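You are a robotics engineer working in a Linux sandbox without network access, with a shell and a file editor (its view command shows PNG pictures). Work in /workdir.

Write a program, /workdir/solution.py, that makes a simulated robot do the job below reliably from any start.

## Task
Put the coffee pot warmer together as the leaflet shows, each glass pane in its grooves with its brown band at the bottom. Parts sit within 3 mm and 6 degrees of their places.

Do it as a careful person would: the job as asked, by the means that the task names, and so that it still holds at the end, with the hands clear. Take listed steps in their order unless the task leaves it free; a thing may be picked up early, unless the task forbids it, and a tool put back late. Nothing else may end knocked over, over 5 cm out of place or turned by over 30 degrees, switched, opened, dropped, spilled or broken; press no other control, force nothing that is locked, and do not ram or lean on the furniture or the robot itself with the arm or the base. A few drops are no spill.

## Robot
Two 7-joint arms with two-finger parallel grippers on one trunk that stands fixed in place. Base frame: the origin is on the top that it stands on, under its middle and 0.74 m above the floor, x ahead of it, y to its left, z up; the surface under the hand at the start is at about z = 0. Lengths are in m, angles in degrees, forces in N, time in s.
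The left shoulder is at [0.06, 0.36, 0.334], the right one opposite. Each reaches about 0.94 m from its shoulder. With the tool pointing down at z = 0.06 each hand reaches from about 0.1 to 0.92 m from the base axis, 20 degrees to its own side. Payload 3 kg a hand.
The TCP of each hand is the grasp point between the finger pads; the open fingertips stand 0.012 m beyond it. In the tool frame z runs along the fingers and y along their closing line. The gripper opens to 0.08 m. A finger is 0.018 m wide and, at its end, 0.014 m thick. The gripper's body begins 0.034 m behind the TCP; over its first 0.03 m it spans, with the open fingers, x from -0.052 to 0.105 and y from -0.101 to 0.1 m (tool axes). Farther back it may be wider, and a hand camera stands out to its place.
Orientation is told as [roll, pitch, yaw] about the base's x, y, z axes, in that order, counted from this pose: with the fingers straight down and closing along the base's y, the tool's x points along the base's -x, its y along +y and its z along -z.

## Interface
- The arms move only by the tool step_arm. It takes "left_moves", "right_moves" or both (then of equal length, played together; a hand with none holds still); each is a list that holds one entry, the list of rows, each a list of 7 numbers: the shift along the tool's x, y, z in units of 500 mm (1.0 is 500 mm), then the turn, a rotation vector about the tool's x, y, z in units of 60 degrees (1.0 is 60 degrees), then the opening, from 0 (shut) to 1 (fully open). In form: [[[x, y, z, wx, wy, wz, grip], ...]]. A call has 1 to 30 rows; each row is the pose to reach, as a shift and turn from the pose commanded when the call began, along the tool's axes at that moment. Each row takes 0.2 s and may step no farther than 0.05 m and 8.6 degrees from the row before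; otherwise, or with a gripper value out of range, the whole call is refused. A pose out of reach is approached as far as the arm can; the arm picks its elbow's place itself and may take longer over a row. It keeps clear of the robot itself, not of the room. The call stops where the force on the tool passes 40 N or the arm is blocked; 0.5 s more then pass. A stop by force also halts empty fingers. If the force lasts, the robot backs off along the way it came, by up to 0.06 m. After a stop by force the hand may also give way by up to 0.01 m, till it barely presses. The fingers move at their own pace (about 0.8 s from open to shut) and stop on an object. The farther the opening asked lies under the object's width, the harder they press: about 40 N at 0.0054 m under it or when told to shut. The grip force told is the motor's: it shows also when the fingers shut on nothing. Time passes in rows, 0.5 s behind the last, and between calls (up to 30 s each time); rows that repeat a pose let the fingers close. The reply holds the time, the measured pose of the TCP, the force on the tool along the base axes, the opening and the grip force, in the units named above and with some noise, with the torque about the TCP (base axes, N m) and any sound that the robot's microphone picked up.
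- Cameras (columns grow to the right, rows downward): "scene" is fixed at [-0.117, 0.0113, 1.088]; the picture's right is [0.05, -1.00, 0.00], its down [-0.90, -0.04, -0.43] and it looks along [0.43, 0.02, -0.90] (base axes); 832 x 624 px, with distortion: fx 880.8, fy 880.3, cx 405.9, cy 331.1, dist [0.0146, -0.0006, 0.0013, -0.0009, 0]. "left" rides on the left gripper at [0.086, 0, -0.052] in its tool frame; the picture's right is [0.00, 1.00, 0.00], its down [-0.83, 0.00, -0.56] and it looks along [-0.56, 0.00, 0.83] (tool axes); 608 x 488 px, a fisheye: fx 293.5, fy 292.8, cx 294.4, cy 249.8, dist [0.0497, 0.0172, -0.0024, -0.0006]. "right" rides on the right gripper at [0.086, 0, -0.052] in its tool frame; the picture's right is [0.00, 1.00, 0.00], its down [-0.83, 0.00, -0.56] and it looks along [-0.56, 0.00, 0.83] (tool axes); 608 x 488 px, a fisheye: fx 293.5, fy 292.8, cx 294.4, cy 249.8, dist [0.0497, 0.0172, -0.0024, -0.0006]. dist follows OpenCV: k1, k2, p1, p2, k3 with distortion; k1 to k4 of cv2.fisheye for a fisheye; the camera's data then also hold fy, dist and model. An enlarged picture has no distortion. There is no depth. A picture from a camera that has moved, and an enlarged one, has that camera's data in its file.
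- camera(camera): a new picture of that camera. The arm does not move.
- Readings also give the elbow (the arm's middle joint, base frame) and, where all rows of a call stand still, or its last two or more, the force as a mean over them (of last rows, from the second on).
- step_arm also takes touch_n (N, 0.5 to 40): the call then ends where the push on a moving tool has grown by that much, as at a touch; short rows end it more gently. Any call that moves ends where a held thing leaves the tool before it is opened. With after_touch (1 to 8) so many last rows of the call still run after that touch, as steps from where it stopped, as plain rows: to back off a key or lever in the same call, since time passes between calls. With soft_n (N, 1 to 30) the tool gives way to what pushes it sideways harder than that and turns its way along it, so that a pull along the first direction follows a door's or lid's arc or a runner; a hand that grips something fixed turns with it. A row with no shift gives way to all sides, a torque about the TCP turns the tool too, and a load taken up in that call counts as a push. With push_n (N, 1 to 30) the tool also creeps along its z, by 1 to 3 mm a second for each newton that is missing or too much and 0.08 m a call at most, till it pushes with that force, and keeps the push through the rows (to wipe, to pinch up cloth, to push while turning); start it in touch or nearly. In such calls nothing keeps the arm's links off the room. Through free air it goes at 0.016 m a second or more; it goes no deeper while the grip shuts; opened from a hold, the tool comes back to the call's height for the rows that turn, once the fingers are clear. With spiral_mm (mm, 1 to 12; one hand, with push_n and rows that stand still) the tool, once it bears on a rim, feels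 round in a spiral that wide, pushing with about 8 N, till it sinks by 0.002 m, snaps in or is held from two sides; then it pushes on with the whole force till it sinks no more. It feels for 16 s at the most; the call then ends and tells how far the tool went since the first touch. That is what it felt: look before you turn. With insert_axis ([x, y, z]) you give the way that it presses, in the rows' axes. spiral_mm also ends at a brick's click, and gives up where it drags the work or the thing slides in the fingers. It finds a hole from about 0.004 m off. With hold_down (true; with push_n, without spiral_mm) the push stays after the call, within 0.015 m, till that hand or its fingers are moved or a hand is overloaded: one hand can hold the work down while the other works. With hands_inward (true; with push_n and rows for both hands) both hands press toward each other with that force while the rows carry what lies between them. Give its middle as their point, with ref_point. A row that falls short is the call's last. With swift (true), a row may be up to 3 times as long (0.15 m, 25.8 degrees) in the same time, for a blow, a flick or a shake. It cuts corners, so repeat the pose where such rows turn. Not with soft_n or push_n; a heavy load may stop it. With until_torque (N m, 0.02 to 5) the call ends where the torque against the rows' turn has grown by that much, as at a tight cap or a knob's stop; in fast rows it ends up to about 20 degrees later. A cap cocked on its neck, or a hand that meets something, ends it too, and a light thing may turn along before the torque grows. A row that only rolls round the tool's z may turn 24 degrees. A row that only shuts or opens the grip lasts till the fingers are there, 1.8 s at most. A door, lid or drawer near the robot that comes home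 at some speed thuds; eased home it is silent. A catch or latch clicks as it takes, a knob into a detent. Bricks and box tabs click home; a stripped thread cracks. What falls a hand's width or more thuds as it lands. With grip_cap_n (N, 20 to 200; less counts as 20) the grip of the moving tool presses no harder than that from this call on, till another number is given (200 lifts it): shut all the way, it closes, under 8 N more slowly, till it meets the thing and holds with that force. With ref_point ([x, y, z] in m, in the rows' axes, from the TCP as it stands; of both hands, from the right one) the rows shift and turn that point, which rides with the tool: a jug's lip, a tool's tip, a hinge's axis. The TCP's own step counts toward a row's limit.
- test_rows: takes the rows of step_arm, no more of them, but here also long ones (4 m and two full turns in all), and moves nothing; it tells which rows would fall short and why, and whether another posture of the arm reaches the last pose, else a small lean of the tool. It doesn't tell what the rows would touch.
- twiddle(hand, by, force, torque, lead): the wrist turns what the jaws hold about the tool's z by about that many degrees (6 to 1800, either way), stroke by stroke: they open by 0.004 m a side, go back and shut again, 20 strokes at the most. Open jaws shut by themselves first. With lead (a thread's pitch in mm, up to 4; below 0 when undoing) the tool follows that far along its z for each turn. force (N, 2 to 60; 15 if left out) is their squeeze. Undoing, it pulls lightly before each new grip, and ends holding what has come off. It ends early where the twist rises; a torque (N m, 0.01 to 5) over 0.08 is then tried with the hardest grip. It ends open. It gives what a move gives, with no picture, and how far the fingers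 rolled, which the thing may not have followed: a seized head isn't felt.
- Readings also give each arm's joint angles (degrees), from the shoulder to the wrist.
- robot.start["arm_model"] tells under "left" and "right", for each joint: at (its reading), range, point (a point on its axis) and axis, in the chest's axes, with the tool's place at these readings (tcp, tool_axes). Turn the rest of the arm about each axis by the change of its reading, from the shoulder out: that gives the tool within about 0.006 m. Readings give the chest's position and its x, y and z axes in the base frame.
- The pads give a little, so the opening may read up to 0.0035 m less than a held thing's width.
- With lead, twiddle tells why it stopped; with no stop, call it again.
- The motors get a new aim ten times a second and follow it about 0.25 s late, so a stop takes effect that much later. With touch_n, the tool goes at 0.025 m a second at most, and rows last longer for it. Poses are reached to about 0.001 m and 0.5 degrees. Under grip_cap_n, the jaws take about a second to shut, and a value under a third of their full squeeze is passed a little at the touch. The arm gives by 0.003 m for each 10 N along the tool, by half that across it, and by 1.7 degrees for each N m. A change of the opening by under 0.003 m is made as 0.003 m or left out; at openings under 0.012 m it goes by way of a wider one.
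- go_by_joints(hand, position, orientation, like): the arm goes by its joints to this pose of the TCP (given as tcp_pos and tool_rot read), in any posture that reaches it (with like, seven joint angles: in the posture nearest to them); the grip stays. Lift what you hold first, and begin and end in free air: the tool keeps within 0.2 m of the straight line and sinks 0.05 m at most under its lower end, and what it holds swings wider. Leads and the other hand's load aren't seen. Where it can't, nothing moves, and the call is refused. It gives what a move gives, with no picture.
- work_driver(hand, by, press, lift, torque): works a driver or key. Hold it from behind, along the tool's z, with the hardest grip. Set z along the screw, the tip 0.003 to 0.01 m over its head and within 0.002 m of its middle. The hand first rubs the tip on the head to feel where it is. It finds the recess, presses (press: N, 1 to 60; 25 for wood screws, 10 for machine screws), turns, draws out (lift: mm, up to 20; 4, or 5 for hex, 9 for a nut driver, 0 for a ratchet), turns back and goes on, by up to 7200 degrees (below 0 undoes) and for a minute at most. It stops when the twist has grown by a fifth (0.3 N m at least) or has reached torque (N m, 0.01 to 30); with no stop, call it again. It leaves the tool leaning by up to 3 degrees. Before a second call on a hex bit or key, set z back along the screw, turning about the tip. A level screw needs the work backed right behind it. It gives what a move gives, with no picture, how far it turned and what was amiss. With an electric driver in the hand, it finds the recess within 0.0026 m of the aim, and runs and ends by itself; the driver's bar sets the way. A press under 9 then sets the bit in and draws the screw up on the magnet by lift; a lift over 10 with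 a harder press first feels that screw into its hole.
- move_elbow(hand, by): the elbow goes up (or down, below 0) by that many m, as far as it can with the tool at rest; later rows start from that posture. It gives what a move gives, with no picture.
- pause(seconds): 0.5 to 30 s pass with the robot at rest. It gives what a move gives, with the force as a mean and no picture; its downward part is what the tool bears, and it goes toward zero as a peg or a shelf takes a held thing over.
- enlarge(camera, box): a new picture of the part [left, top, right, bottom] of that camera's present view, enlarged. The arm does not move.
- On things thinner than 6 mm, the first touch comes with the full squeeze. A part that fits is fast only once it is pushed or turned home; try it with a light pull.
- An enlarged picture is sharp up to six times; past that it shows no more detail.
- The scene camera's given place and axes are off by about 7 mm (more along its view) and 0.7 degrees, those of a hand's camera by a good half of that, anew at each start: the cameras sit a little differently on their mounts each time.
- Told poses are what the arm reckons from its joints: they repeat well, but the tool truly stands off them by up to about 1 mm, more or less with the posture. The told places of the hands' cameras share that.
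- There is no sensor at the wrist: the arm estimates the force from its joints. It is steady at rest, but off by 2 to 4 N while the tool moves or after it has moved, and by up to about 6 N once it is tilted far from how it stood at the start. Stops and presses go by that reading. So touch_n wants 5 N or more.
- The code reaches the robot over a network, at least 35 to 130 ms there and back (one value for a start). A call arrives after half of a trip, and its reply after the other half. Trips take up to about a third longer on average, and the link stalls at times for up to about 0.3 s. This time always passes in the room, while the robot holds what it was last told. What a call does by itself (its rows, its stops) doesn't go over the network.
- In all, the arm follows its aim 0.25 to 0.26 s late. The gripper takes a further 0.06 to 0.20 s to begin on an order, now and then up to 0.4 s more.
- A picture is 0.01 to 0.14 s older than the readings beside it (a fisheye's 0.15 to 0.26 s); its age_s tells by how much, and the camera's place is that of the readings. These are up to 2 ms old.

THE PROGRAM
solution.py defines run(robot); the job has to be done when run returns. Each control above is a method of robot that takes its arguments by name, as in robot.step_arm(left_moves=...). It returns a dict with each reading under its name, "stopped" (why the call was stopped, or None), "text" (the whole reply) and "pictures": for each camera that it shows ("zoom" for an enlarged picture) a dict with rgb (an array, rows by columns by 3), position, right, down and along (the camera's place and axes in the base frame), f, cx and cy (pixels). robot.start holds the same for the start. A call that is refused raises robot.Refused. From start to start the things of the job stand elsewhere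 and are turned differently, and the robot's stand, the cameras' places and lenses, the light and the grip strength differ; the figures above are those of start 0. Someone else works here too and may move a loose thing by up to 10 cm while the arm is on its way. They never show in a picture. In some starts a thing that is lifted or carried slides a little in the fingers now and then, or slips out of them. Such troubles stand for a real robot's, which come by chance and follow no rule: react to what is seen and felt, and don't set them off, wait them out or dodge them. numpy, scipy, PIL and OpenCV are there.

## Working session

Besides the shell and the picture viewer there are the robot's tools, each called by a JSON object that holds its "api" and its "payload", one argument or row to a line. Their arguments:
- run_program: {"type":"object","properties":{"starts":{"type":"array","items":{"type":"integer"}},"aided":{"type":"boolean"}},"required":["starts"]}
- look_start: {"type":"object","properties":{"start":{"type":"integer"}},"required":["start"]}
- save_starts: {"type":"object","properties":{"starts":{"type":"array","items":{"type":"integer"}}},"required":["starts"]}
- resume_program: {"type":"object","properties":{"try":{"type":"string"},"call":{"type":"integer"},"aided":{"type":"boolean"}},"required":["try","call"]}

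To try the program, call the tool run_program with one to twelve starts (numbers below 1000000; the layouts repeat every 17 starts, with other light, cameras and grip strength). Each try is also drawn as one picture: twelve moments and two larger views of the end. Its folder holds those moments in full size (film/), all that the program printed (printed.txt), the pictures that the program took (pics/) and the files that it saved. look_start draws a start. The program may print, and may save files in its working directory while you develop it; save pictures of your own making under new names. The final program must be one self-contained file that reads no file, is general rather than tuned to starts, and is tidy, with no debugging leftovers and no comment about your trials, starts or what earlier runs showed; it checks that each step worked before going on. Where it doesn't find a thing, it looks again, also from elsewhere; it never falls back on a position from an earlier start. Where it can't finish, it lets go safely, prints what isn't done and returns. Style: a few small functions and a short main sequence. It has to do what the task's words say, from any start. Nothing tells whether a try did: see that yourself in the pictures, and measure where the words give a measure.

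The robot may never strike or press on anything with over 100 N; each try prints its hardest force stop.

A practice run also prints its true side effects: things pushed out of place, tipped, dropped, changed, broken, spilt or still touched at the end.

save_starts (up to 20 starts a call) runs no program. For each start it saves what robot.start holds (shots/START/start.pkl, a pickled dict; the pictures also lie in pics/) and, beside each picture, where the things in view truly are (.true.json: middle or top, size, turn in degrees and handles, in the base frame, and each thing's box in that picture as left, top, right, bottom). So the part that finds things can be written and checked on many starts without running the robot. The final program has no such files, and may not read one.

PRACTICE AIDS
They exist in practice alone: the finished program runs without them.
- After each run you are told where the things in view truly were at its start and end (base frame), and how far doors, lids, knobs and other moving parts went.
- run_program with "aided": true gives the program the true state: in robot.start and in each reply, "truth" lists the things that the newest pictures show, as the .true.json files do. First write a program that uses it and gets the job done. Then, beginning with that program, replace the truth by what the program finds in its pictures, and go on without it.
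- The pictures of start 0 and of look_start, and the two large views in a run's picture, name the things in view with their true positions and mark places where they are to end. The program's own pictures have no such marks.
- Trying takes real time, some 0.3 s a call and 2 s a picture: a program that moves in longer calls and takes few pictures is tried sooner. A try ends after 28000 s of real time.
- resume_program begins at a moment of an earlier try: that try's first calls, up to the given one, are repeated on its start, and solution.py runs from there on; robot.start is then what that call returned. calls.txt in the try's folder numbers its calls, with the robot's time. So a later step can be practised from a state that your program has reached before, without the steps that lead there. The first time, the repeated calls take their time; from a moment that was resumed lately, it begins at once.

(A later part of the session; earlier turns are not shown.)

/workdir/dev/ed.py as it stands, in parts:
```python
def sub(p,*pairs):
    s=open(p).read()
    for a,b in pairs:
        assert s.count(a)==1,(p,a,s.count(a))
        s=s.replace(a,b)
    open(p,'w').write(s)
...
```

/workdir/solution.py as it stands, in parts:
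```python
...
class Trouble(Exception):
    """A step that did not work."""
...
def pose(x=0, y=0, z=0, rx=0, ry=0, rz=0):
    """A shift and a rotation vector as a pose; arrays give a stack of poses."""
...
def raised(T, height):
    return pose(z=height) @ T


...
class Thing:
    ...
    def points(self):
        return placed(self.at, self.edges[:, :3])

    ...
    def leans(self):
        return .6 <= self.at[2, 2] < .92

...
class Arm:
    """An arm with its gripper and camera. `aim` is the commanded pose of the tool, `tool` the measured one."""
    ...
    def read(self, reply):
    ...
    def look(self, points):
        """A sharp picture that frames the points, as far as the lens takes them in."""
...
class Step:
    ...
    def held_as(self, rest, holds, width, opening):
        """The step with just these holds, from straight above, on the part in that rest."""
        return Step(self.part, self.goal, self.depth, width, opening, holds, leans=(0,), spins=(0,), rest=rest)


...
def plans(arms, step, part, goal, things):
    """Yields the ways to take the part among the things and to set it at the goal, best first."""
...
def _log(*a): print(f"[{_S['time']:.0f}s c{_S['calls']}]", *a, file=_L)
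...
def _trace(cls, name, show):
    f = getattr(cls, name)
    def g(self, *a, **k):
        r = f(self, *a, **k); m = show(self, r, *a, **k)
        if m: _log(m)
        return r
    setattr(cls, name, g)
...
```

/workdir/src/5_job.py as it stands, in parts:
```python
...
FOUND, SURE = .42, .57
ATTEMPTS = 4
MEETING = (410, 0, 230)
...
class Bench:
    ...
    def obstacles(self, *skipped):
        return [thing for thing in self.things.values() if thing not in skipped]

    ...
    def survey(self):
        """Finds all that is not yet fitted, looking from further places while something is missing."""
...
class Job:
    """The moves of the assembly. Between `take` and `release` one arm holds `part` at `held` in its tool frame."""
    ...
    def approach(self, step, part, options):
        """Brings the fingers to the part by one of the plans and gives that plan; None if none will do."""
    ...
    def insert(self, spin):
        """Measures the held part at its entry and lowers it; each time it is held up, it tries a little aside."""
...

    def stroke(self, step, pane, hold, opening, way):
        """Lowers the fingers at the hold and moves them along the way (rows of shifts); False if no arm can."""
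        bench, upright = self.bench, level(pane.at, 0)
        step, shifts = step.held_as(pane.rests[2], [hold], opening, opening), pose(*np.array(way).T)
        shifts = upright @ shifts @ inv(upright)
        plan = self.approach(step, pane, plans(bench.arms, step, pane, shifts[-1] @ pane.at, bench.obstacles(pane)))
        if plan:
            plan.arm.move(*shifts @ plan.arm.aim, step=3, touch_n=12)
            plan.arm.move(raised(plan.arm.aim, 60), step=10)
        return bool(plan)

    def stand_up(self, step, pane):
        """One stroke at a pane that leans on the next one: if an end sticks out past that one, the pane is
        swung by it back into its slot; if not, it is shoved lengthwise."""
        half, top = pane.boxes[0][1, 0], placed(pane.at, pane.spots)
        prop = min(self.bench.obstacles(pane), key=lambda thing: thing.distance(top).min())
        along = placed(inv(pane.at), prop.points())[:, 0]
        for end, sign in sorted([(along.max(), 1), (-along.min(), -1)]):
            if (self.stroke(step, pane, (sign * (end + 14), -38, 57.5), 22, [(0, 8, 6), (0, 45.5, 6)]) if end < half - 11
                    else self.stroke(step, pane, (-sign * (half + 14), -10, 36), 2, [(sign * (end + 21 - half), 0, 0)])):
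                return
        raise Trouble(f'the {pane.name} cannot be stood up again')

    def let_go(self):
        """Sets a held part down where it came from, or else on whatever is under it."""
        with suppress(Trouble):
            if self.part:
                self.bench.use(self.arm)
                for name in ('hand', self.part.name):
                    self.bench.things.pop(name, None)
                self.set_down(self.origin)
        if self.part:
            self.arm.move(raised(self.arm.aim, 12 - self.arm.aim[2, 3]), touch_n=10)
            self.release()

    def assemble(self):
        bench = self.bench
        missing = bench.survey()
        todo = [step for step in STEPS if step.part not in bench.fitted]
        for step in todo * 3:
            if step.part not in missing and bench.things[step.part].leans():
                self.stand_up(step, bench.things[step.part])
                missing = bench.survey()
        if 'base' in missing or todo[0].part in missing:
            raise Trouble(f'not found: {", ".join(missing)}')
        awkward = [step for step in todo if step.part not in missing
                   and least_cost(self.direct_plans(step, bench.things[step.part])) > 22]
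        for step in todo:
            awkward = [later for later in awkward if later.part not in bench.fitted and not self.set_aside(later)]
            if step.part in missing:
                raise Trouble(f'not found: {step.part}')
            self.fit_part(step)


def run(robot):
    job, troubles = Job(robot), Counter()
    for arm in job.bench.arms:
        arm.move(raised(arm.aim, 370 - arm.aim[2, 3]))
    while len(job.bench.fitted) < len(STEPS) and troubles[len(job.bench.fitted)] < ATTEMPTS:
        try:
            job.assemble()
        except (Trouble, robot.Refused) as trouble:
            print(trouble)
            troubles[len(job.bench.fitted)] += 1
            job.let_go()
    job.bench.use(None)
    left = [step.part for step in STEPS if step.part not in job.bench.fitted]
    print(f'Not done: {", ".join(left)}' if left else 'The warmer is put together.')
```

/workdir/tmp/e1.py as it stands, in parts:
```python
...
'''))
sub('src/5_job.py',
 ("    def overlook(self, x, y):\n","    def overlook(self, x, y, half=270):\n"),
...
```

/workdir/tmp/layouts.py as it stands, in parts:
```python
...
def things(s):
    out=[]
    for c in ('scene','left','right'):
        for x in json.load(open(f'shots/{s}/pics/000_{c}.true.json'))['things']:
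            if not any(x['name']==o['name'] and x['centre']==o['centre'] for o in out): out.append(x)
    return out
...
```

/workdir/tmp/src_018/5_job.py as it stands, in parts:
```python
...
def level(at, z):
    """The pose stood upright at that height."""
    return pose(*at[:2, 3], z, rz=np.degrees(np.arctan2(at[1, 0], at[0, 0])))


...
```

```bash
cd /workdir; cat src/1_geometry.py; cat src/2_vision.py
```

```text
"""Puts the coffee pot warmer together with the two arms and their hand cameras.

Lengths are in mm and angles in degrees. A pose is a 4x4 matrix; a part's own frame has its
origin in the middle of its foot, x along its length and z up.
"""
from collections import Counter
from contextlib import suppress
from dataclasses import dataclass, field, replace
from itertools import chain, islice, product
from operator import attrgetter, itemgetter

import cv2
import numpy as np
from numpy.linalg import inv, norm
from scipy.ndimage import maximum_filter1d
from scipy.optimize import least_squares
from scipy.spatial.transform import Rotation


class Trouble(Exception):
    """A step that did not work."""


# ------------------------------------------------------------------ geometry

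def pose(x=0, y=0, z=0, rx=0, ry=0, rz=0):
    """A shift and a rotation vector as a pose; arrays give a stack of poses."""
    values = np.stack(np.broadcast_arrays(x, y, z, rx, ry, rz), -1).astype(float)
    rows = values.reshape(-1, 6)
    T = np.tile(np.eye(4), (len(rows), 1, 1))
    T[:, :3, :3] = Rotation.from_rotvec(rows[:, 3:], degrees=True).as_matrix()
    T[:, :3, 3] = rows[:, :3]
    return T.reshape(values.shape[:-1] + (4, 4))


def twist(T):
    """The shift and rotation vector of a pose."""
    return np.concatenate([T[..., :3, 3], Rotation.from_matrix(T[..., :3, :3]).as_rotvec(degrees=True)], -1)


def raised(T, height):
    return pose(z=height) @ T


def level(T, z):
    """The pose stood upright at that height."""
    return pose(*T[:2, 3], z, rz=np.degrees(np.arctan2(T[1, 0], T[0, 0])))


def shifted(T, moves):
    """The pose after moves (rows of a shift and a turn) that are told in its upright frame."""
    upright = level(T, T[2, 3])
    return upright @ pose(*moves.T) @ inv(upright) @ T


def placed(T, points):
    return points @ T[..., :3, :3].swapaxes(-1, -2) + T[..., None, :3, 3]


def grid(*axes):
    return np.stack(np.meshgrid(*axes, indexing='ij'), -1).reshape(-1, len(axes))


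def box(x, y, z):
    """A box as its low and high corner; a single number is a half width."""
    return np.sort(np.array([(-s, s) if np.isscalar(s) else s for s in (x, y, z)], float).T, 0)


def line(a, b, step=3):
    """Samples of an edge: each is a point and the edge's direction there."""
    a, b = np.array(a, float), np.array(b, float)
    n = int(np.ceil(norm(b - a) / step))
    return np.c_[a + np.outer(np.arange(n) + .5, b - a) / n, np.tile((b - a) / norm(b - a), (n, 1))]


def loop(corners, step=3):
    return np.vstack([line(a, b, step) for a, b in zip(corners, np.roll(corners, -1, 0))])


def rectangle(x, y, z, step=3):
    return loop([(x, y, z), (-x, y, z), (-x, -y, z), (x, -y, z)], step)


def ring(r, z, x=0, y=0, n=60):
    a = np.arange(n) * 2 * np.pi / n
    return np.c_[x + r * np.cos(a), y + r * np.sin(a), np.full(n, z), -np.sin(a), np.cos(a), 0 * a]


def fourfold(edges=(), boxes=()):
    """Edges and boxes with their mirror images in x and y."""
    signs = np.array(list(product((1, -1), (1, -1), (1,))))
    return ([e * np.tile(s, 2) for e in edges for s in signs],
            [np.sort(b * s, 0) for b in boxes for s in signs])


@dataclass(eq=False)
class Thing:
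    """The shape and look of a thing, and its pose."""
    name: str
    edges: list = ()
    boxes: list = ()
    tubes: list = ()              # inner and outer radius, foot and top
    colour: str = 'any'
    spots: list = ((0, 0, 0),)    # points that have its colour
    beyond: list = ()             # points beside it that have not
    mark: list = ()               # edges that tell its foot from its top
    rests: list = (pose(),)       # how it may stand or lie, the usual way first
    berth: float = 10             # the room that a passing hand leaves it
    sway: float = 0               # how far it may lean where it stands
    at: np.ndarray = field(default_factory=pose)

    def __post_init__(self):
        self.edges = np.vstack([np.zeros((0, 6)), *self.edges])
        self.spots = np.array(self.spots, float)

    def put(self, at):
        return replace(self, edges=[self.edges], at=at)

    def points(self):
        return placed(self.at, self.edges[:, :3])

    def offset(self, at):
        """How far the thing's edges would move, at the most, if it went to that pose."""
        return norm(self.put(at).points() - self.points(), axis=1).max()

    def hulls(self):
        return [*self.boxes, *[box(r1, r1, (z0, z1)) for _, r1, z0, z1 in self.tubes]]

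    def lies(self):
        return self.at[2, 2] < .6

    def leans(self):
        return .6 <= self.at[2, 2] < .92

    def freedoms(self, shift, lift, tilt, turn, sway):
        """Amounts along the table, upward, of tilt and of turn as the six freedoms of `shifted`."""
        if self.lies():
            return shift, shift, lift, tilt, tilt, turn
        return shift, shift, lift, tilt + sway * self.sway, tilt, tilt if self.tubes else turn

    def lift_over(self, points):
        """How far each set of points has to rise to pass over the thing."""
        upright = inv(level(self.at, 0))
        x, y, z = np.moveaxis(placed(upright, points), -1, 0)
        hulls = np.sort(placed(upright @ self.at, np.array(self.hulls())), 1) + [[-self.berth], [self.berth]]
        return np.max([((x > low[0]) & (x < high[0]) & (y > low[1]) & (y < high[1])) * (high[2] - z)
                       for low, high in hulls], (0, -1))

    def distance(self, points):
        """How far the points are from the thing: zero inside it, and only roughly beyond 20 mm."""
        corners = np.vstack(self.hulls())
        p = placed(inv(self.at), points.reshape(-1, 3))
        distance = norm(p - np.clip(p, corners.min(0), corners.max(0)), axis=1)
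        p = p[distance < 20]
        r, z = np.hypot(p[:, 0], p[:, 1]), p[:, 2]
        gaps = [norm(p - np.clip(p, low, high), axis=1) for low, high in self.boxes]
        gaps += [np.hypot(r - np.clip(r, r0, r1), z - np.clip(z, z0, z1)) for r0, r1, z0, z1 in self.tubes]
        distance[distance < 20] = np.min(gaps, 0)
        return distance.reshape(points.shape[:-1])

    def hides(self, points, eye, skin=.2):
        """Which of the points the thing hides from the eye."""
        hidden = np.zeros(len(points), bool)
        p = placed(inv(self.at), points)
        ray = placed(inv(self.at), eye[None]) - p + 1e-7
        for low, high in self.boxes:
            a, b = (low + skin - p) / ray, (high - skin - p) / ray
            hidden |= np.minimum(np.maximum(a, b).min(1), 1) > np.maximum(np.minimum(a, b).max(1), 0)
        for r0, r1, z0, z1 in self.tubes:
            t0, t1 = np.sort(np.clip([(z0 + skin - p[:, 2]) / ray[:, 2], (z1 - skin - p[:, 2]) / ray[:, 2]], 0, 1), 0)
            nearest = np.clip(-(p * ray)[:, :2].sum(1) / (ray[:, :2] ** 2).sum(1), t0, t1)
            r = [norm((p + t[:, None] * ray)[:, :2], axis=1) for t in (nearest, t0, t1)]
            hidden |= (t1 > t0) & (r[0] < r1 - skin) & (np.maximum(r[1], r[2]) > r0 + skin)
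        return hidden


def clearance(points, things):
    """The least distance between the things and each set of points."""
    return np.min([np.full(points.shape[:-2], np.inf), *[thing.distance(points).min(-1) for thing in things]], 0)


# ------------------------------------------------------------------ the things of the job

def make_base():
    post = np.array([(73, 53), (57, 53), (57, 47.6), (61.5, 47.6), (61.5, 42.4), (57, 42.4), (57, 37),
                     (62.4, 37), (62.4, 41.5), (67.6, 41.5), (67.6, 37), (73, 37)])
    edges, boxes = fourfold(
        [loop(np.c_[post, np.full(12, 84)], 2), loop(np.c_[post, np.full(12, 14)], 4),
         *[line((*post[k], 14), (*post[k], 84), 6) for k in (0, 1, 2, 5, 6, 7, 10, 11)],
         line((0, 61, 14), (78, 61, 14)), line((81, 0, 14), (81, 58, 14)),
         line((0, 61, 0), (78, 61, 0), 6), line((81, 0, 0), (81, 58, 0), 6)],
        [box((57, 73), (47.6, 53), (0, 84)), box((67.6, 73), (37, 53), (0, 84)), box((61.5, 73), (41.5, 53), (0, 84)),
         box((57, 62.4), (37, 42.4), (0, 84)), box((63.7, 70.3), (43.7, 50.3), (84, 93.2))])
    return Thing('base', edges + [ring(23.9, 14)], boxes + [box(81, 61, (0, 14))],
                 colour='brown', spots=[(35, 0, 14), (-35, 0, 14), (0, 40, 14), (0, -40, 14)])


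def make_frame():
    inner = np.array([(0, 48), (3, 48), (3, 36), (56, 36), (56, 3), (68, 3), (68, 0)])
    edges, boxes = fourfold(
        [*[line((*a, 16), (*b, 16), 2) for a, b in zip(inner, inner[1:])], ring(4.1, 16, 67, 47, 16),
         line((0, 55, 16), (73, 55, 16)), line((75, 0, 16), (75, 53, 16)),
         line((0, 55, 0), (73, 55, 0), 5), line((75, 0, 0), (75, 53, 0), 5),
         line((0, 36, 0), (56, 36, 0), 5), line((56, 0, 0), (56, 36, 0), 5)],
        [box((-1, 75), (36, 55), (0, 16)), box((56, 75), (-1, 55), (0, 16))])
    return Thing('frame', edges, boxes, colour='brown',
                 spots=[(30, 45, 16), (-30, -45, 16), (65, -20, 16), (-65, 20, 16)])


def make_plate(name, outline, mark, half, colour, rests, sway=0):
    """An upright pane or bar from its outline and its mark in x and z, and half its thickness."""
    (x, z), foot = np.max(outline, 0), np.min(outline, 0)[1]
    edges = [loop([(a, y, b) for a, b in outline], 2) for y in (half, -half)]
    edges += [line((a, -1.2, b), (a, 1.2, b), .3) for a, b in outline]
    mark = [line((a, half, b), (c, half, d), 1) for (a, b), (c, d) in zip(mark, mark[1:])]
    return Thing(name, edges, [box(x, half, (foot, z))], colour=colour, mark=np.vstack(mark),
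                 rests=[*rests, pose(z=half, rx=90)], sway=sway,
                 spots=[(k * x, 0, z) for k in (.2, -.2, .8, -.8, .5, -.5)], beyond=[(x + 9, 0, z), (-x - 9, 0, z)])


def make_pane(name, x, colour):
    """A pane stands in a slot of its stand, or leans from the slot's mouth on the next pane."""
    return make_plate(name, [(x, .1), (x, 67.9), (-x, 67.9), (-x, .1)], [(x, 13.5), (-x, 13.5)], 2, colour,
                      [pose(z=6), pose(z=6, rx=6), pose(z=18, rx=40)], sway=7)


def make_bar(name, x, notched, plain):
    notch = notched + np.sign(plain - notched) * 9.4
    side = [(3.1, notch), (3.1, notched), (x, notched), (x, plain)]
    outline = side + [(-a, b) for a, b in side[::-1]]
    return make_plate(name, outline, outline[-2:] + outline[:2], 2.3, 'brass', [pose()])


def make_leaflet():
    edges = [line((-210, -96, 1), (210, -96, 1), 8), *[line((x, -96, 1), (x, 0, 134), 8) for x in (-210, 210)]]
    steps = [box(210, (y, 96), (0, (y + 96) * 1.38)) for y in range(-93, 96, 9)]
    spots = [(x, -94, 4) for x in (0, -100, 100, -195, 195)]
    return Thing('leaflet', edges, steps, colour='white', spots=spots, berth=40)


def make_things():
    slots = [line((x, -35, 14), (x, 35, 14)) for x in (-23, -17, 17, 23)]
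    round_spots = lambda r, z: [(r, 0, z), (-r, 0, z), (0, r, z), (0, -r, z)]
    things = [
        make_base(), make_frame(), make_leaflet(),
        Thing('bar stand', [rectangle(38, 35, 14), *slots],
              [box(x, 35, (0, 14)) for x in ((-38, -23), 17, (23, 38))],
              colour='beech', spots=[(0, 0, 14), (31, 20, 14), (-31, -20, 14)]),
        *[make_pane(f'long pane {k}', 60.9, 'orange') for k in (1, 2)],
        *[make_pane(f'short pane {k}', 40.9, 'green') for k in (1, 2)],
        Thing('cup', [ring(23, 12), ring(21, 12), ring(19.9, 10.75), ring(22.8, 0)],
              tubes=[(21, 22.8, 0, 12), (19.9, 22.8, 0, 10.75), (-1, 22.8, 0, 4)],
              colour='brass', spots=round_spots(18, 9)),
        Thing('tealight', [ring(19, 16), ring(19, 0, n=30)], tubes=[(-1, 19, 0, 16)],
              colour='white', spots=round_spots(11, 16)),
        make_bar('long bar', 67.3, 17.8, .2), make_bar('short bar', 47.3, .2, 17.8),
        Thing('chimney', [ring(23.6, 45.3), *[ring(26.6, z) for z in (1, 5, 41, 45.1)]],
              tubes=[(23.6, 26.3, 0, 45.4)], spots=[(0, 0, 46)], rests=[pose(), pose(z=26.3, rx=90)])]
    return {thing.name: thing for thing in things}


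def make_pane_stand(panes):
    """The stand under the four panes."""
    at = panes[0].at.copy()
    at[:3, 3] = np.mean([pane.at[:3, 3] for pane in panes], 0) * (1, 1, 0)
    return Thing('pane stand', boxes=[box(32, 76, (0, 20))], at=at)


def make_robot(margin=0):
    """The pole and the two arms' columns."""
    column = [(-1, 88 + margin, 0, 60), (-1, 75 + 1.8 * margin, 0, 145), (-1, 65 + margin / 2, 0, 250), (-1, 98, 250, 420)]
    return [Thing('pole', boxes=[box((-200, 75), 30, (70, 140))], tubes=[(-1, 52, 0, 330)]),
            *[Thing('column', boxes=[box((-150, 15), 95, (0, 20))], tubes=column, at=pose(60, y)) for y in (360, -360)]]


def hand_boxes(opening):
    """The hand in the tool frame: six boxes for the fingers, then the body, the camera and the wrist."""
    y = opening / 2
    fingers = [box(9, s * np.array(span), z) for s in (1, -1)
               for span, z in (((y, y + 14), (-8, 12)), ((y + 1, y + 21), (-18, -8)), ((y + 2, y + 27), (-34, -18)))]
    body = [box(22, 102, (-110, -34)), box(31, 102, (-110, -55)), box((72, 108), 15, (-88, -53)), box((30, 80), 8, (-100, -66)),
            box((-53, 0), 18, (-86, -47)), box(46, 46, (-290, -110))]
    return fingers + body


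def make_hand(opening):
    """The hand as a thing that the other hand has to keep clear of."""
    boxes = hand_boxes(opening)
    return Thing('hand', boxes=[*boxes[:6], *np.add(boxes[6:], [[-4], [4]])])


def hand_points(opening):
    """Points on the hand's surface, in the tool frame."""
    points = []
    for low, high in hand_boxes(opening):
        spacing = 6 if high[2] > -20 else 12 if high[2] > -100 else 23
        p = grid(*[np.linspace(a, b, int((b - a) / spacing) + 2) for a, b in zip(low, high)])
        points.append(p[((p == low) | (p == high)).any(1)])
    return np.vstack(points)


# ------------------------------------------------------------------ vision

DIRECTIONS = 12
COLOURS = {
    'any': lambda warm, green, light: light > -9,
    'brown': lambda warm, green, light: (warm > .3) & (warm < 1.1) & (light < .1),
    'beech': lambda warm, green, light: (warm > .5) & (warm < 1.15) & (light > -.3),
    'brass': lambda warm, green, light: (warm > .7) | (warm > .1) & (light > .45),
    'orange': lambda warm, green, light: (warm > .7) & (green < -.25),
    'green': lambda warm, green, light: (green > .05) & (warm + green > .2),
    'white': lambda warm, green, light: (warm > .1) & (warm < .6) & (light > -.1),
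}


def camera_pose(picture):
    turn = Rotation.from_matrix(np.c_[picture['right'], picture['down'], picture['along']])
    return pose(*np.array(picture['position']) * 1000, *turn.as_rotvec(degrees=True))


class View:
    """A pinhole picture from a hand camera, with maps of its edges and colours."""

    def __init__(self, picture, arm):
        self.told = camera_pose(picture)
        self.f, self.centre = picture['f'], np.array([picture['cx'], picture['cy']])
        self.arm, self.hand = arm, Thing('hand', boxes=hand_boxes(arm.width)[:6], at=arm.tool)
        self.rgb = cv2.GaussianBlur(picture['rgb'].astype(np.float32), (0, 0), .9)
        self.image = self.rgb * 100 / np.clip(np.median(self.rgb), 50, 130)
        self.size = np.array(self.rgb.shape[1::-1])
        self.gaps, self.masks = self.edge_maps(), {}

    @property
    def camera(self):
        return self.told @ self.arm.mount

    def edge_maps(self):
        """For each direction, the distance of every pixel from an edge that runs that way."""
        dx, dy = (cv2.Sobel(self.image, cv2.CV_32F, *order) for order in ((1, 0), (0, 1)))
        grain = max(1.7 * np.median(np.hypot(dx, dy).max(2)), 12)
        edges = cv2.Canny(dx.astype(np.int16), dy.astype(np.int16), grain, 2 * grain, L2gradient=True) > 0
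        way = np.arctan2(2 * (dx * dy).sum(2), (dx * dx - dy * dy).sum(2)) + np.pi
        along = [np.cos(way - 2 * np.pi * k / DIRECTIONS) > .8 for k in range(DIRECTIONS)]
        gaps = [cv2.distanceTransform(np.uint8(~(edges & a)), cv2.DIST_L2, 3) for a in along]
        return np.minimum(gaps, 250).astype(np.uint8)

    def project(self, points):
        """The pixels of the points, and the mm that a pixel spans at each."""
        p = placed(inv(self.camera), points)
        scale = np.maximum(p[..., 2], 1) / self.f
        return p[..., :2] / scale[..., None] + self.centre, scale

    def pixel(self, uv):
        """Array indices of the pixels, and which of them lie in the picture."""
        index = np.clip(uv + .5, 3, self.size - 4).astype(int)
        return (index[..., 1], index[..., 0]), (abs(index - uv) < 1).all(-1)

    def sees(self, points, things, skin=.2):
        seen = self.pixel(self.project(points)[0])[1]
        for thing in [self.hand, *things]:
            seen[seen] = ~thing.hides(points[seen], self.camera[:3, 3], skin)
        return seen

    def colour_vote(self, points, colour):
        """1 where the colour (judged against the table's) is at a point, -1 where not, 0 outside the picture."""
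        if colour not in self.masks:
            r, g, b = np.log((self.rgb + 4) / self.arm.table_colour).transpose(2, 0, 1)
            self.masks[colour] = cv2.dilate(np.uint8(COLOURS[colour](r - b, g - r, (r + g + b) / 3)), np.ones((5, 5)))
        index, inside = self.pixel(self.project(points)[0])
        return inside * np.where(self.masks[colour][index], 1, -1)

    def edge_hits(self, edges, poses, slack):
        """For each pose, how many edge samples meet a picture edge and how many are in the picture."""
        uv, scale = self.project(placed(poses, edges[:, :3]))
        step = self.project(placed(poses, edges[:, :3] + edges[:, 3:]))[0] - uv
        way = np.rint(np.arctan2(step[..., 1], step[..., 0]) * DIRECTIONS / np.pi).astype(int) % DIRECTIONS
        index, inside = self.pixel(uv)
        hits = np.clip(1 - (self.gaps[(way, *index)] / (slack / scale + 1)) ** 2, 0, 1)
        return np.array([(hits * inside).sum(-1), inside.sum(-1)])

    def level_edges(self, points):
        """From 0 to 1: how clearly a short level edge shows at each point."""
        slope = norm(cv2.blur(cv2.Sobel(self.image, cv2.CV_32F, 0, 1, scale=.125), (7, 1)), axis=2)
        ridge = np.maximum(slope - cv2.blur(slope, (1, 11)), 0) ** 2
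        index, inside = self.pixel(self.project(points)[0])
        return np.where(inside, maximum_filter1d(ridge / (ridge + 2.25), 3, axis=0)[index], .2)

    def edge_points(self, edges, at, slack):
        """The picture's edge next to each sample: its pixel, its normal, a weight and the slack in pixels."""
        uv, scale = self.project(placed(at, edges[:, :3]))
        along = self.project(placed(at, edges[:, :3] + edges[:, 3:]))[0] - uv
        along /= norm(along, axis=1, keepdims=True) + 1e-9
        normal, spread = along[:, ::-1] * (1, -1), np.clip(slack / scale, 1, 10)[:, None]
        reach = int(2.5 * spread.max()) + 3
        steps = np.arange(-reach, reach + 1)
        across = uv[:, None] + steps[:, None] * normal[:, None]
        profile = np.mean([cv2.remap(self.image, np.float32(across + k * along[:, None]), None, cv2.INTER_CUBIC)
                           for k in (-2, 0, 2)], 0)
        slope = norm(profile[:, 2:] - profile[:, :-2], axis=2)
        before, here, after = slope[:, :-2], slope[:, 1:-1], slope[:, 2:]
        peak = (here >= after) & (here > before)
        offset = steps[2:-2] + peak * (after - before) / np.maximum(4 * here - 2 * after - 2 * before, 1e-6)
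        weight = peak * here ** 2 / (here ** 2 + 64) * np.exp(-.5 * (offset / spread) ** 2)
        best = np.arange(len(uv)), weight.argmax(1)
        return uv + offset[best][:, None] * normal, normal, weight[best], spread[:, 0]


def visible_edges(thing, view, others):
    return thing.edges[view.sees(thing.points(), [thing, *others])]


def rank(poses, edges, views, slack, samples):
    """The poses, sorted by the share of the edges that the pictures bear out."""
    edges, scores = edges[np.linspace(0, len(edges) - 1, samples).astype(int)], []
    for part in np.array_split(poses, len(poses) // 4000 + 1):
        hits, count = sum(view.edge_hits(edges, part, slack) for view in views)
        scores.append(hits / (count + .3 * samples))
    return poses[np.argsort(-np.concatenate(scores), kind='stable')]


def fit(thing, view, others, play):
    """Fits the thing's pose to the picture, each freedom within about its play.

    Gives the pose and its support: the share of the thing's visible edges that were found.
    """
    x = np.zeros(6)
    for slack in (1, .7, .5, .35, .25, .15, .15):
        trials = shifted(thing.at, x + np.eye(7, 6, -1) * .01)
        edges = visible_edges(thing.put(trials[0]), view, others)
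        if len(edges) < 12:
            return thing.at, 0
        found, normal, weight, spread = view.edge_points(edges, trials[0], slack)
        miss = ((found - view.project(placed(trials, edges[:, :3]))[0]) * normal).sum(-1) * weight ** .5 / spread
        slopes = np.r_[(miss[0] - miss[1:]).T / .01, np.eye(6) / play]
        x += np.linalg.lstsq(slopes, np.r_[miss[0], -x / play], rcond=None)[0]
    return shifted(thing.at, x), weight.sum() / (len(weight) + 10)


def settle(thing, view, others, reach, play):
    """The best pose within reach (in each freedom) of the thing's, and its support."""
    edges, at, reach = visible_edges(thing, view, others), thing.at, np.array(reach, float)
    while len(edges) and reach[:3].max() > 1:
        shifts = grid(*[np.linspace(-r, r, 7 if r else 1) for r in reach])
        shifts = shifts[np.argsort(norm(shifts, axis=1))]
        at = rank(shifted(at, shifts), edges, [view], reach[:3].max() / 3, 150)[0]
        reach /= 2
    return fit(thing.put(at), view, others, play)


def finger_slips(n=4000):
    """Moves of a part in the fingers (along the pads, down, a tilt) and their odds: it stays, slides or pivots."""
    random = np.random.default_rng(0)
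    moves = [random.normal(0, spread, (n, 3)) + np.outer(random.random(n), (0, slide, 0))
             for spread, slide in (((1, 1, .35), 0), ((1, 1, .5), 20), ((3, 3, 5), 6))]
    return np.vstack(moves), np.repeat((.8, .15, .05), n)


def find_in_fingers(part, view):
    """The pose of a held part that may have slipped since it was taken, and its support."""
    sideways = np.array((.01, 1, .01, .5, .01, .01 if part.tubes else .5))
    part, tool = part.put(fit(part, view, [], sideways)[0]), view.hand.at
    moved = lambda move: raised(tool @ pose(move[..., 0], ry=move[..., 2]) @ inv(tool) @ part.at, -move[..., 1])
    edges, (moves, odds) = visible_edges(part, view, []), finger_slips()
    across = edges[abs(edges[:, 4]) > .9, :3]
    odds = odds * np.exp(.75 * view.level_edges(placed(moved(moves), across[::len(across) // 41 + 1])).sum(1))
    median = [values[order][np.searchsorted(np.cumsum(odds[order]), odds.sum() / 2)]
              for values, order in zip(moves.T, np.argsort(moves.T))]
    move = np.average(moves, 0, odds * (norm(moves - median, axis=1) < 3) + 1e-12)
    return fit(part.put(moved(move)), view, [], (1, 1, 1, 1, 1, .01) if part.tubes else sideways)


def by_its_mark(plate, view):
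    """Of the two poses in which a flat plate has the same outline, the one that its band or notch bears out."""
    poses = plate.at, plate.at @ pose(z=plate.boxes[0][:, 2].sum(), ry=180)
    return max(poses, key=lambda at: view.edge_points(plate.mark, at, 1)[2].mean())


def colour_share(thing, views, others):
    """The share of the thing's spots that show its colour."""
    spots = placed(thing.at, thing.spots)
    votes = np.array([view.colour_vote(spots, thing.colour) * view.sees(spots, others, -3) for view in views])
    return min((votes > 0).any(0).sum() / max(votes.any(0).sum(), len(spots) * .5), 1)


def guesses(thing, views, others, area):
    """Poses in the area (rows of x and y) where the thing's colour and outline show, best first."""
    anchors = np.c_[area, np.full(len(area), placed(thing.at, thing.spots)[0, 2])]
    likely = np.zeros(len(anchors), bool)
    for view in views:
        match = view.colour_vote(anchors, thing.colour) > 0
        likely[match] |= view.sees(anchors[match], others, -3)
    rest = pose(*-placed(thing.at, thing.spots)[0, :2]) @ thing.at
    yaws = np.arange(0, 180 if thing.lies() else 1, 8) if thing.tubes else np.arange(0, 360, 4)
    poses = (pose(*anchors[likely, :2].T)[:, None] @ pose(rz=yaws) @ rest).reshape(-1, 4, 4)
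    for spot, sign in [*product(thing.spots[1:4], [1]), *product(thing.beyond, [-1])]:
        points = placed(poses, np.array([spot]))[:, 0]
        poses = poses[sign * sum(view.colour_vote(points, thing.colour) for view in views) >= 0]
    points = thing.points()
    hidden = [thing.hides(points, thing.at[:3, 3] + eye) for eye in grid((-200, 200), (-200, 200), (500,))]
    outline = thing.edges[np.sum(hidden, 0) < 2]
    poses = rank(poses, outline, views, 4, 20)[:8000]
    poses = poses[clearance(placed(poses, thing.spots), others) > 3]
    return rank(poses, outline, views, 3, 100)


def search(thing, views, others, area):
    """Looks for the thing all over the area; gives the best pose and its support."""
    poses, best = guesses(thing, views, others, area), (thing.at, 0)
    reach, play = thing.freedoms(5, 0, 0, 3, 0), thing.freedoms(3, .3, .1, 3, .3)
    for _ in range(10):
        if not len(poses):
            break
        guess = thing.put(poses[0])
        shown = np.array([len(visible_edges(guess, view, others)) for view in views]) ** 2 + 1e-6
        fits = [settle(guess, view, others, reach, play) for view in views]
        support = np.array([found[1] for found in fits])
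        at = fits[np.argmax(support * shown)][0]
        share = colour_share(thing.put(at), views, others)
        best = max(best, (at, np.average(support, weights=shown) * share), key=itemgetter(1))
        poses = poses[norm(poses[:, :2, 3] - poses[0, :2, 3], axis=1) > 9]
    return best


def mount_error(views, poses):
    """The change of the camera's mount that makes all views show the base at one place, and that place."""
    corners = grid((-70, 70), (-50, 50), (0, 84))
    cameras = np.array([view.camera for view in views])

    def misfit(x):
        seen = placed(cameras @ pose(*x[:6]) @ inv(cameras) @ poses, corners)
        return np.r_[(seen - placed(pose(x[6], x[7], rz=x[8]), corners)).ravel(), x[:6] * (.05, .05, .05, .5, .5, .5)]

    x = least_squares(misfit, np.r_[np.zeros(6), twist(poses[0])[[0, 1, 5]]], loss='soft_l1', f_scale=.3).x
    return pose(*x[:6]), pose(x[6], x[7], rz=x[8])
```

```bash
cd /workdir; cat dev/build.sh dev/debug_tail.py dev/pre_tail.py dev/brief.sh; ls; ls tries 2>/dev/null | tail -40; cat dev/show.py
```

```text
#!/bin/sh
# usage: build.sh [final]
cd /workdir; if [ "$1" = final ]; then cat src/[0-9]_*.py > solution.py; else cat src/[0-9]_*.py dev/debug_tail.py > solution.py; fi; python -m py_compile solution.py && wc -l solution.py


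# ---- debugging (dev only)
import pickle as _pk, time as _tm, traceback as _tb
np.set_printoptions(suppress=True, linewidth=200, precision=2)
_L = open('log.txt', 'w', buffering=1); _N = [0]; _S = {'truth': None, 'time': 0, 'calls': 0}
def _log(*a): print(f"[{_S['time']:.0f}s c{_S['calls']}]", *a, file=_L)
class _Rob:
    def __init__(s, r):
        s._r, s.start, s.Refused = r, r.start, r.Refused
        if not {'left', 'right'} <= set(r.start.get('pictures') or {}):
            s.start = dict(r.start, pictures={h: r.camera(camera=h)['pictures'][h] for h in ('left', 'right')})
    def __getattr__(s, n):
        def f(**k):
            _S['calls'] += 1
            try: o = getattr(s._r, n)(**k)
            except s._r.Refused as e: _log('REFUSED', n, str(e)[:150]); raise
            _S['time'] = o.get('time', _S['time']); _S['pic'] = o.get('pictures'); _S['last'] = o if 'left_tcp_pos' in o else _S.get('last')
            if o.get('truth'):
                _S['truth'] = o['truth']; held = _S.get('held', '?')
                for t in o['truth']:
                    if 'pane' in t['name'] and 'stand' not in t['name']: continue
                    c = np.array(t['centre']) * 1000; old = _S.setdefault('pos', {}).get(t['name']); _S['pos'][t['name']] = c
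                    if old is not None and norm(c - old) > 3 and held not in t['name'] and norm(c - old - (0, 0, 16)) > 3: _log('NOTE moved', t['name'], old, c - old, 'tilt', t['tilt'], 'yaw', t['yaw'])
            if o.get('stopped'): _log('STOP', n, o['stopped'], '|', [l for l in o['text'].split('\n') if 'sound' in l or 'heard' in l])
            elif any(w in o['text'] for w in ('sound', 'heard', 'thud', 'click')): _log('SOUND', [l for l in o['text'].split('\n') if any(w in l for w in ('sound', 'heard', 'thud', 'click'))])
            if n == 'test_rows' and 'fall short' in o['text']: _log('test:', o['text'][:170].replace('\n', ' '))
            return o
        return f
_look = Arm.look
def _look2(self, points):
    v = _look(self, points); _N[0] += 1; v.n = _N[0]; o = _S['last']
    _pk.dump({'pic': _S['pic']['zoom'], 'truth': _S['truth'], 'last': {k: x for k, x in o.items() if k != 'pictures'}, 'mount': self.mount, 'table': self.table_colour, 'side': self.side, 'tool': self.tool, 'width': self.width}, open(f'v{v.n:03d}.pkl', 'wb'))
    return v
Arm.look = _look2
_KEY = {'pane stand': 'pane stand', 'base': 'warmer base', 'frame': 'crown', 'leaflet': 'leaflet', 'bar stand': 'bar stand', 'long pane': 'orange', 'short pane': 'green', 'cup': 'candle cup', 'tealight': 'tealight', 'long bar': 'long brass', 'short bar': 'short brass', 'chimney': 'chimney'}
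def _err(t, at):
    c = [o for o in _S['truth'] or [] if _KEY[t.name.rstrip(' 12')] in o['name']]
    if not c: return ''
    mid = placed(at, np.array([[0, 0, t.edges[:, 2].max() / 2]]))[0]
    o = min(c, key=lambda o: norm(np.array(o['centre']) * 1000 - mid))
    return f"err{(mid - np.array(o['centre']) * 1000).round(1)} tilt{o['tilt']}"
_F = []
def _wrap(name):
    f = globals()[name]
    def g(thing, view, *a):
        others = a[0] if a and name != 'find_in_fingers' else []
        _S['depth'] = _S.get('depth', 0) + 1
        try: at, s = f(thing, view, *a)
        finally: _S['depth'] -= 1
        if _S['depth'] == 0:
            v = view[-1] if isinstance(view, list) else view
            _log(f'  v{v.n} {name} {thing.name} {s:.2f} d{twist(inv(thing.at) @ at)}' if name != 'search' else f'  search {thing.name} {s:.2f} at{twist(at)[[0, 1, 2, 5]]}', _err(thing, at))
            if name != 'search': _F.append((v.n, thing.name, thing.at.copy(), at, s, [(o.name, o.at.copy()) for o in others], v.arm.mount, ())); _pk.dump(_F, open('fits.pkl', 'wb'))
        return at, s
    globals()[name] = g
for _n in ('settle', 'fit', 'search', 'find_in_fingers'): _wrap(_n)
def _trace(cls, name, show):
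    f = getattr(cls, name)
    def g(self, *a, **k):
        r = f(self, *a, **k); m = show(self, r, *a, **k)
        if m: _log(m)
        return r
    setattr(cls, name, g)
_trace(Arm, 'grip', lambda s, r, o: f"grip {s.side} {o} -> {s.width:.1f} F{_S['last'][s.side + '_grasp_force']} at{s.tool[:3, 3]}")
_trace(Arm, 'move', lambda s, r, *w, **k: (not r or k.get('step', 40) < 5) and f"    move {r} z{s.aim[2, 3]:.1f} off{s.tool[:3, 3] - s.aim[:3, 3]} goal{s.tool[:3, 3] - w[-1][:3, 3] if not r else ''} F{_S['last'][s.side + '_contact_force']} w{s.width:.1f}" + ('' if r else f' q{s.joints}'))
_trace(Bench, 'calibrate', lambda s, r, arm, b: f'mount {arm.side} {twist(arm.mount)}')
_trace(Job, 'bring', lambda s, r, *a, **k: _S.update(held=_KEY[s.step.part.rstrip(' 12')]))
_trace(Arm, 'raise_elbow', lambda s, r: f'elbow {s.joints}')
_trace(Job, 'see_hold', lambda s, r, v, *a: norm(twist(inv(s.held) @ r)[[0, 2, 4]]) > 2.5 and f"NOTE hold {s.part.name} v{v.n} {twist(inv(s.held) @ r)[[0, 2, 4]]} {_err(s.part, s.arm.tool @ r)}")
_trace(Job, 'set_aside', lambda s, r, st: 'pane' not in st.part and f'NOTE aside {st.part} {r}')
_pr = Job.present
def _pr2(s, spin):
    _S['n', s.step.part] = _S.get(('n', s.step.part), 0) + 1
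    if _S['n', s.step.part] > 1: _log('NOTE retry', s.step.part)
    _pr(s, spin)
Job.present = _pr2
_trace(Job, 'take', lambda s, r, st, p, o: f"TOOK {p.name} {r and (r.arm.side, round(r.cost, 1), twist(r.spin)[5].round(), twist(r.grasp @ DOWN))}")
_trace(Job, 'verify', lambda s, r, st, p: f"FITTED {st.part} {twist(inv(st.goal) @ s.bench.fitted[st.part])}")
_ti = Trouble.__init__
def _ti2(self, *a): _log('TROUBLE', *a); _ti(self, *a)
Trouble.__init__ = _ti2
_run = run
def run(robot):
    t0 = _tm.time()
    try: _run(_Rob(robot))
    except Exception: _log(_tb.format_exc()); raise
    finally: _log(f'real {_tm.time() - t0:.0f}s cpu {_tm.process_time():.0f}s')

# ---- dev only: the first PRE steps count as fitted; stop after step UPTO
_find = Bench.find
def _find2(self, name, *a):
    _find(self, name, *a)
    if name == 'base' and 'base' in self.things and not self.fitted:
        for step in STEPS[:PRE]: self.fit_on(self.shapes[step.part], step.goal)
Bench.find = _find2
_trace(Job, 'stroke', lambda s, r, st, p, hold, o, way: f'NOTE stroke {r} {np.array(hold)} {np.array(way[-1])}')
del STEPS[UPTO:]
#!/bin/sh
# brief.sh RUNNO : notable lines of each log
for d in /workdir/runs/$(printf %03d $1)_*; do echo "== $(basename $d) $(tail -1 $d/log.txt)"; grep -E "TROUBLE|STOP|REFUSED|SOUND|move False|NOTE|Error" $d/log.txt | sed 's/the force on the tool changed.*/touch/' | cut -c1-${2:-150} | head -${3:-14}; done
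__pycache__
dev
pics
runs
shots
solution.py
src
start0
tmp
"""show.py run vN [vN..] : overlays of the logged fits"""
import sys; sys.path.insert(0,'/workdir/dev')
exec(open('/workdir/dev/off.py').read())
def vload(run,n):
    d=pickle.load(open(f'{run}/v{n:03d}.pkl','rb'))
    a=FakeArm();a.tool,a.width,a.mount,a.table_colour=d['tool'],d['width'],d['mount'],d['table']
    v=View(d['pic'],a);v.raw=d['pic']['rgb'];v.d=d
    return v
def rdir(r): return glob.glob(f'/workdir/runs/{int(r):03d}_*')[0] if str(r).isdigit() else glob.glob(f'/workdir/runs/{int(r.split(":")[0]):03d}_start{r.split(":")[1]}')[0]
SH=make_things()
if __name__=='__main__':
    run=rdir(sys.argv[1]);F=pickle.load(open(run+'/fits.pkl','rb'));files=[]
    for a in sys.argv[2:]:
        raw=a.endswith('r');n=int(a.rstrip('r'));v=vload(run,n);fs={f[1]:f for f in F if f[0]==n and f[1] in SH}
        im=cv2.resize(v.raw[...,::-1],None,fx=2,fy=2,interpolation=cv2.INTER_CUBIC)
        if not raw:
          for f in fs.values():
            v.arm.mount=f[6];t=SH[f[1]].put(f[3]);others=[SH[k].put(at) for k,at in f[5] if k in SH]
            e=visible_edges(t,v,others)
            if len(e):
                uv=v.project(placed(t.at,e[:,:3]))[0];w=v.edge_points(e,t.at,.15)[2]
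                for p,ww in zip(uv,w): cv2.circle(im,tuple(((p+.5)*2*16-8).astype(int)),24,(0,255,0) if ww>.4 else (0,0,255),-1,cv2.LINE_AA,4)
            sp=placed(t.at,t.spots)
            for p,c,s in zip(v.project(sp)[0],v.colour_vote(sp,t.colour),v.sees(sp,others,-3)): cv2.circle(im,tuple((p*2).astype(int)),9,(255,255,0) if c>0 else (255,0,255),2 if s else 1)
        cv2.putText(im,f'v{n}',(10,40),0,1.3,(0,255,255),2)
        files.append(f'/workdir/tmp/s{len(files)}.png');cv2.imwrite(files[-1],im)
    k=len(files);sheet('/workdir/tmp/show.png',files,1 if k==1 else 2 if k<=4 else 3,1200 if k==1 else 800 if k<=4 else 600)
```

```bash
cd /workdir; cat dev/ed.py; cat dev/t_survey.py; cp -r src tmp/src_032; python - <<'E'
import sys; sys.path.insert(0,'dev')
from ed import *
p='src/5_job.py'
s=open(p).read()
a=s.index("    def stroke(self"); b=s.index("    def let_go(self")
s=s[:a]+'''    def stand_up(self, step, pane):
        """Sweeps a pane that leans on the next one back into its slot: the shut fingers tip that one toward it,
        which raises its top, then pass over that one and take the top along."""
        bench, upright = self.bench, level(pane.at, 0)
        step = step.held_as(pose(rz=90) @ pane.rests[2], [(61.5, 0, 69)], 2, 2)
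        sweep = upright @ pose(y=(17, 17, 49), z=(0, 6, 6)) @ inv(upright)
        others = [thing for thing in bench.obstacles() if 'pane' not in thing.name]
        plan = self.approach(step, pane, plans(bench.arms, step, pane, sweep[-1] @ pane.at, others))
        if plan is None:
            raise Trouble(f'the {pane.name} cannot be stood up again')
        plan.arm.move(*sweep @ plan.arm.aim, step=3, touch_n=12)
        plan.arm.move(raised(plan.arm.aim, 60), step=10)

'''+s[b:]
open(p,'w').write(s)
sub(p,('''        for step in todo * 3:
            if step.part not in missing and bench.things[step.part].leans():
                self.stand_up(step, bench.things[step.part])
                missing = bench.survey()
''','''        for step in todo:
            if step.part not in missing and bench.things[step.part].leans():
                return self.stand_up(step, bench.things[step.part])
'''),
('''    job, troubles = Job(robot), Counter()''','''    job, rounds = Job(robot), Counter()'''),
('''and troubles[len(job.bench.fitted)] < ATTEMPTS''','''and rounds[len(job.bench.fitted)] < ATTEMPTS'''),
('''            troubles[len(job.bench.fitted)] += 1
            job.let_go()
''','''            job.let_go()
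        rounds[len(job.bench.fitted)] += 1
'''),('ATTEMPTS = 4','ATTEMPTS = 5'))
sub('dev/pre_tail.py',("_trace(Job, 'stroke', lambda s, r, st, p, hold, o, way: f'NOTE stroke {r} {np.array(hold)} {np.array(way[-1])}')",'''_su = Job.stand_up
def _su2(s, st, p):
    mv = Arm.move
    def move(arm, *w, **k):
        if k.get('step') != 3: return mv(arm, *w, **k)
        for x in w:
            r = mv(arm, x, **k); arm.look(p.points())
            _log('NOTE stroke', r, f'v{_N[0]}', arm.tool[:3, 3], [(t['name'][-12:], t['centre'], t['tilt']) for t in _S['truth'] or [] if 'pane' in t['name']])
        return r
    Arm.move = move
    try: _su(s, st, p)
    finally: Arm.move = mv
Job.stand_up = _su2'''))
E
dev/build.sh; (echo "PRE, UPTO = 5, 7"; cat dev/pre_tail.py) >> solution.py; python -m py_compile solution.py
```

```text
def sub(p,*pairs):
    s=open(p).read()
    for a,b in pairs:
        assert s.count(a)==1,(p,a,s.count(a))
        s=s.replace(a,b)
    open(p,'w').write(s)
def between(p,a,b,new):
    s=open(p).read();i=s.index(a);j=s.index(b,i+1) if b else len(s)
    open(p,'w').write(s[:i]+new+s[j:])
"""t_survey.py run:start v1,v2,.. fitted_count : replays Bench.find for the panes"""
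exec(open('/workdir/dev/rep.py').read())
run=rdir(B[0]);vs=views_of(run,list(map(int,B[1].split(','))));nf=int(B[2]);F=pickle.load(open(run+'/fits.pkl','rb'))
n0=vs[0].n
b=Bench.__new__(Bench);b.fixtures,b.shapes=make_robot(),make_things();b.things,b.fitted,b.calibrated={},{},True
base=[f for f in F if f[1]=='base' and (f[0]<n0 or n0==1)][-1 if n0>1 else 8][3];b.relocate(b.shapes['base'],base)
for st in STEPS[:nf]: b.fit_on(b.shapes[st.part],st.goal)
_s=search
def search(t,*a):
    t0=time.time();at,s=_s(t,*a);mid=placed(at,np.array([[0,0,34.]]))[0]
    print(f'   {t.name} rest{np.degrees(np.arccos(t.at[2,2])):.0f} {s:.2f} foot{at[:3,3].round()} mid{mid.round()} yaw{twist(level(at,0))[5]:.0f} tilt{np.degrees(np.arccos(at[2,2])):.0f} {time.time()-t0:.0f}s',flush=True);return at,s
for name in b.shapes:
    if name not in b.things and ('pane' in name or len(B)>3 or name=='leaflet'): b.find(name,vs,FOUND)
files=[]
for v in vs:
    files.append(f'/workdir/tmp/s{len(files)}.png');cv2.imwrite(files[-1],overlay(v,[t for n,t in b.things.items() if 'pane' in n and 'stand' not in n and n not in b.fitted]))
sheet('/workdir/tmp/show.png',files,2,800)
1367 solution.py
```

{"api": "resume_program", "payload": {
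  "try": "030_start113",
  "call": 283,
  "aided": true
}}

```text
start 113: the program ran to its end; ended at 944 s after 185 calls; force stops 0; side effects: none; picture: runs/033_start113/film.png
truly, at the start (base frame, m): brass candle cup middle [0.316, 0.235, 0.006], turned 86.0 degrees; white tealight middle [0.423, -0.002, 0.008], turned 62.0 degrees; short glass chimney middle [0.219, 0.112, 0.023], turned -11.0 degrees; short green glass pane middle [0.342, 0.149, 0.04], turned -114.0 degrees; short green glass pane middle [0.379, 0.132, 0.04], turned -114.0 degrees; long orange glass pane middle [0.415, 0.116, 0.04], turned -114.0 degrees; long orange glass pane middle [0.452, 0.099, 0.04], turned -114.0 degrees; bronze crown frame middle [0.428, -0.259, 0.008], turned -94.0 degrees; long brass grate bar middle [0.145, -0.132, 0.009], turned -100.0 degrees; short brass grate bar middle [0.212, -0.218, 0.009], turned -101.0 degrees; leaflet middle [0.632, -0.135, 0.133], turned -93.0 degrees; bronze warmer base middle [0.315, -0.08, 0.047], turned -90.0 degrees; beech pane stand middle [0.397, 0.124, 0.01], turned -114.0 degrees; beech bar stand middle [0.275, -0.27, 0.007], turned -90.0 degrees
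truly, at the end (base frame, m): brass candle cup middle [0.315, -0.08, 0.016], turned 18.0 degrees; white tealight middle [0.316, -0.079, 0.022], turned -33.0 degrees; short glass chimney middle [0.316, -0.08, 0.037], turned 79.0 degrees; short green glass pane middle [0.315, -0.145, 0.048], turned -180.0 degrees; short green glass pane middle [0.316, -0.015, 0.048], turned 0.0 degrees; long orange glass pane middle [0.27, -0.08, 0.048], turned -90.0 degrees; long orange glass pane middle [0.36, -0.081, 0.048], turned -90.0 degrees; bronze crown frame middle [0.428, -0.259, 0.008], turned -94.0 degrees; long brass grate bar middle [0.145, -0.132, 0.009], turned -100.0 degrees; short brass grate bar middle [0.212, -0.218, 0.009], turned -101.0 degrees
The warmer is put together.
```

```bash
cd /workdir; dev/brief.sh 33 330 20; grep -E "search.*pane" runs/033*/log.txt | cut -c1-150
```

```text
== 033_start113 [944s c183] real 481s cpu 84s
[727s c75] NOTE stroke True v15 [383.6 133.9  80.9] [('n glass pane', [0.357, 0.147, 0.046], 27), ('n glass pane', [0.376, 0.134, 0.04], 7), ('e glass pane', [0.27, -0.08, 0.048], 0), ('e glass pane', [0.36, -0.081, 0.048], 0), ('h pane stand', [0.397, 0.124, 0.01], 0)]
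[730s c78] NOTE stroke True v16 [383.1 133.3  86.2] [('n glass pane', [0.357, 0.147, 0.046], 28), ('n glass pane', [0.376, 0.134, 0.04], 6), ('e glass pane', [0.27, -0.08, 0.048], 0), ('e glass pane', [0.36, -0.081, 0.048], 0), ('h pane stand', [0.397, 0.124, 0.01], 0)]
[734s c81] NOTE stroke True v17 [354.1 147.   86.1] [('n glass pane', [0.342, 0.154, 0.04], 2), ('n glass pane', [0.376, 0.134, 0.04], 6), ('e glass pane', [0.27, -0.08, 0.048], 0), ('e glass pane', [0.36, -0.081, 0.048], 0), ('h pane stand', [0.396, 0.124, 0.01], 0)]
[912s c164] NOTE hold short pane 2 v29 [ 0.3  -4.46 -0.19] err[-0.3  0.   0.6] tilt0
[666s c59]   search short pane 1 0.57 at[380.87 130.41   6.    65.49] err[-0.8 -0.7 -0.1] tilt6
[666s c59]   search short pane 1 0.68 at[378.35 131.44   5.96  65.61] err[-0.3 -1.1 -0.3] tilt6
[666s c59]   search short pane 1 0.79 at[343.65 151.23  17.86  62.87] err[ 0.7 -1.8 -0.3] tilt40
[666s c59]   search short pane 1 0.59 at[464.06 102.2    1.88 -86.89] err[ 51.2 -14.7 -38.1] tilt6
[666s c59]   search short pane 2 0.61 at[385.49 127.89   5.93  65.5 ] err[ 3.2 -3.  -0.1] tilt6
[666s c59]   search short pane 2 0.77 at[379.16 130.99   5.92  65.49] err[ 0.1 -1.3 -0.3] tilt6
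[666s c59]   search short pane 2 0.53 at[ 426.6   119.01   17.98 -109.61] err[25.8 -3.4  4.9] tilt6
[666s c59]   search short pane 2 0.63 at[464.06 102.2    1.88 -86.88] err[ 51.2 -14.7 -38.1] tilt6
[788s c110]   search short pane 1 0.69 at[344.28 152.29   5.89  65.76] err[ 1.3 -1.2 -0.2] tilt2
[788s c110]   search short pane 1 0.70 at[ 380.37  131.49    5.91 -114.12] err[ 1.  -1.  -0.3] tilt6
[788s c110]   search short pane 1 0.54 at[ 384.56  138.4    18.13 -108.69] err[-11.7  13.5   3.8] tilt6
[788s c110]   search short pane 1 0.49 at[406.04 128.67   2.06 -86.82] err[ -0.9   8.7 -37.9] tilt6
[788s c110]   search short pane 2 0.45 at[375.77 142.3    5.99  62.22] err[-0.4  8.4 -0.1] tilt6
[788s c110]   search short pane 2 0.70 at[ 380.37  131.49    5.91 -114.12] err[ 1.  -1.  -0.3] tilt6
[788s c110]   search short pane 2 0.55 at[332.85 161.83  17.98  62.26] err[12.1 -1.8  2.7] tilt2
[788s c110]   search short pane 2 0.26 at[435.91 129.95   2.02 -72.59] err[ 26.1  -1.4 -38. ] tilt6
```

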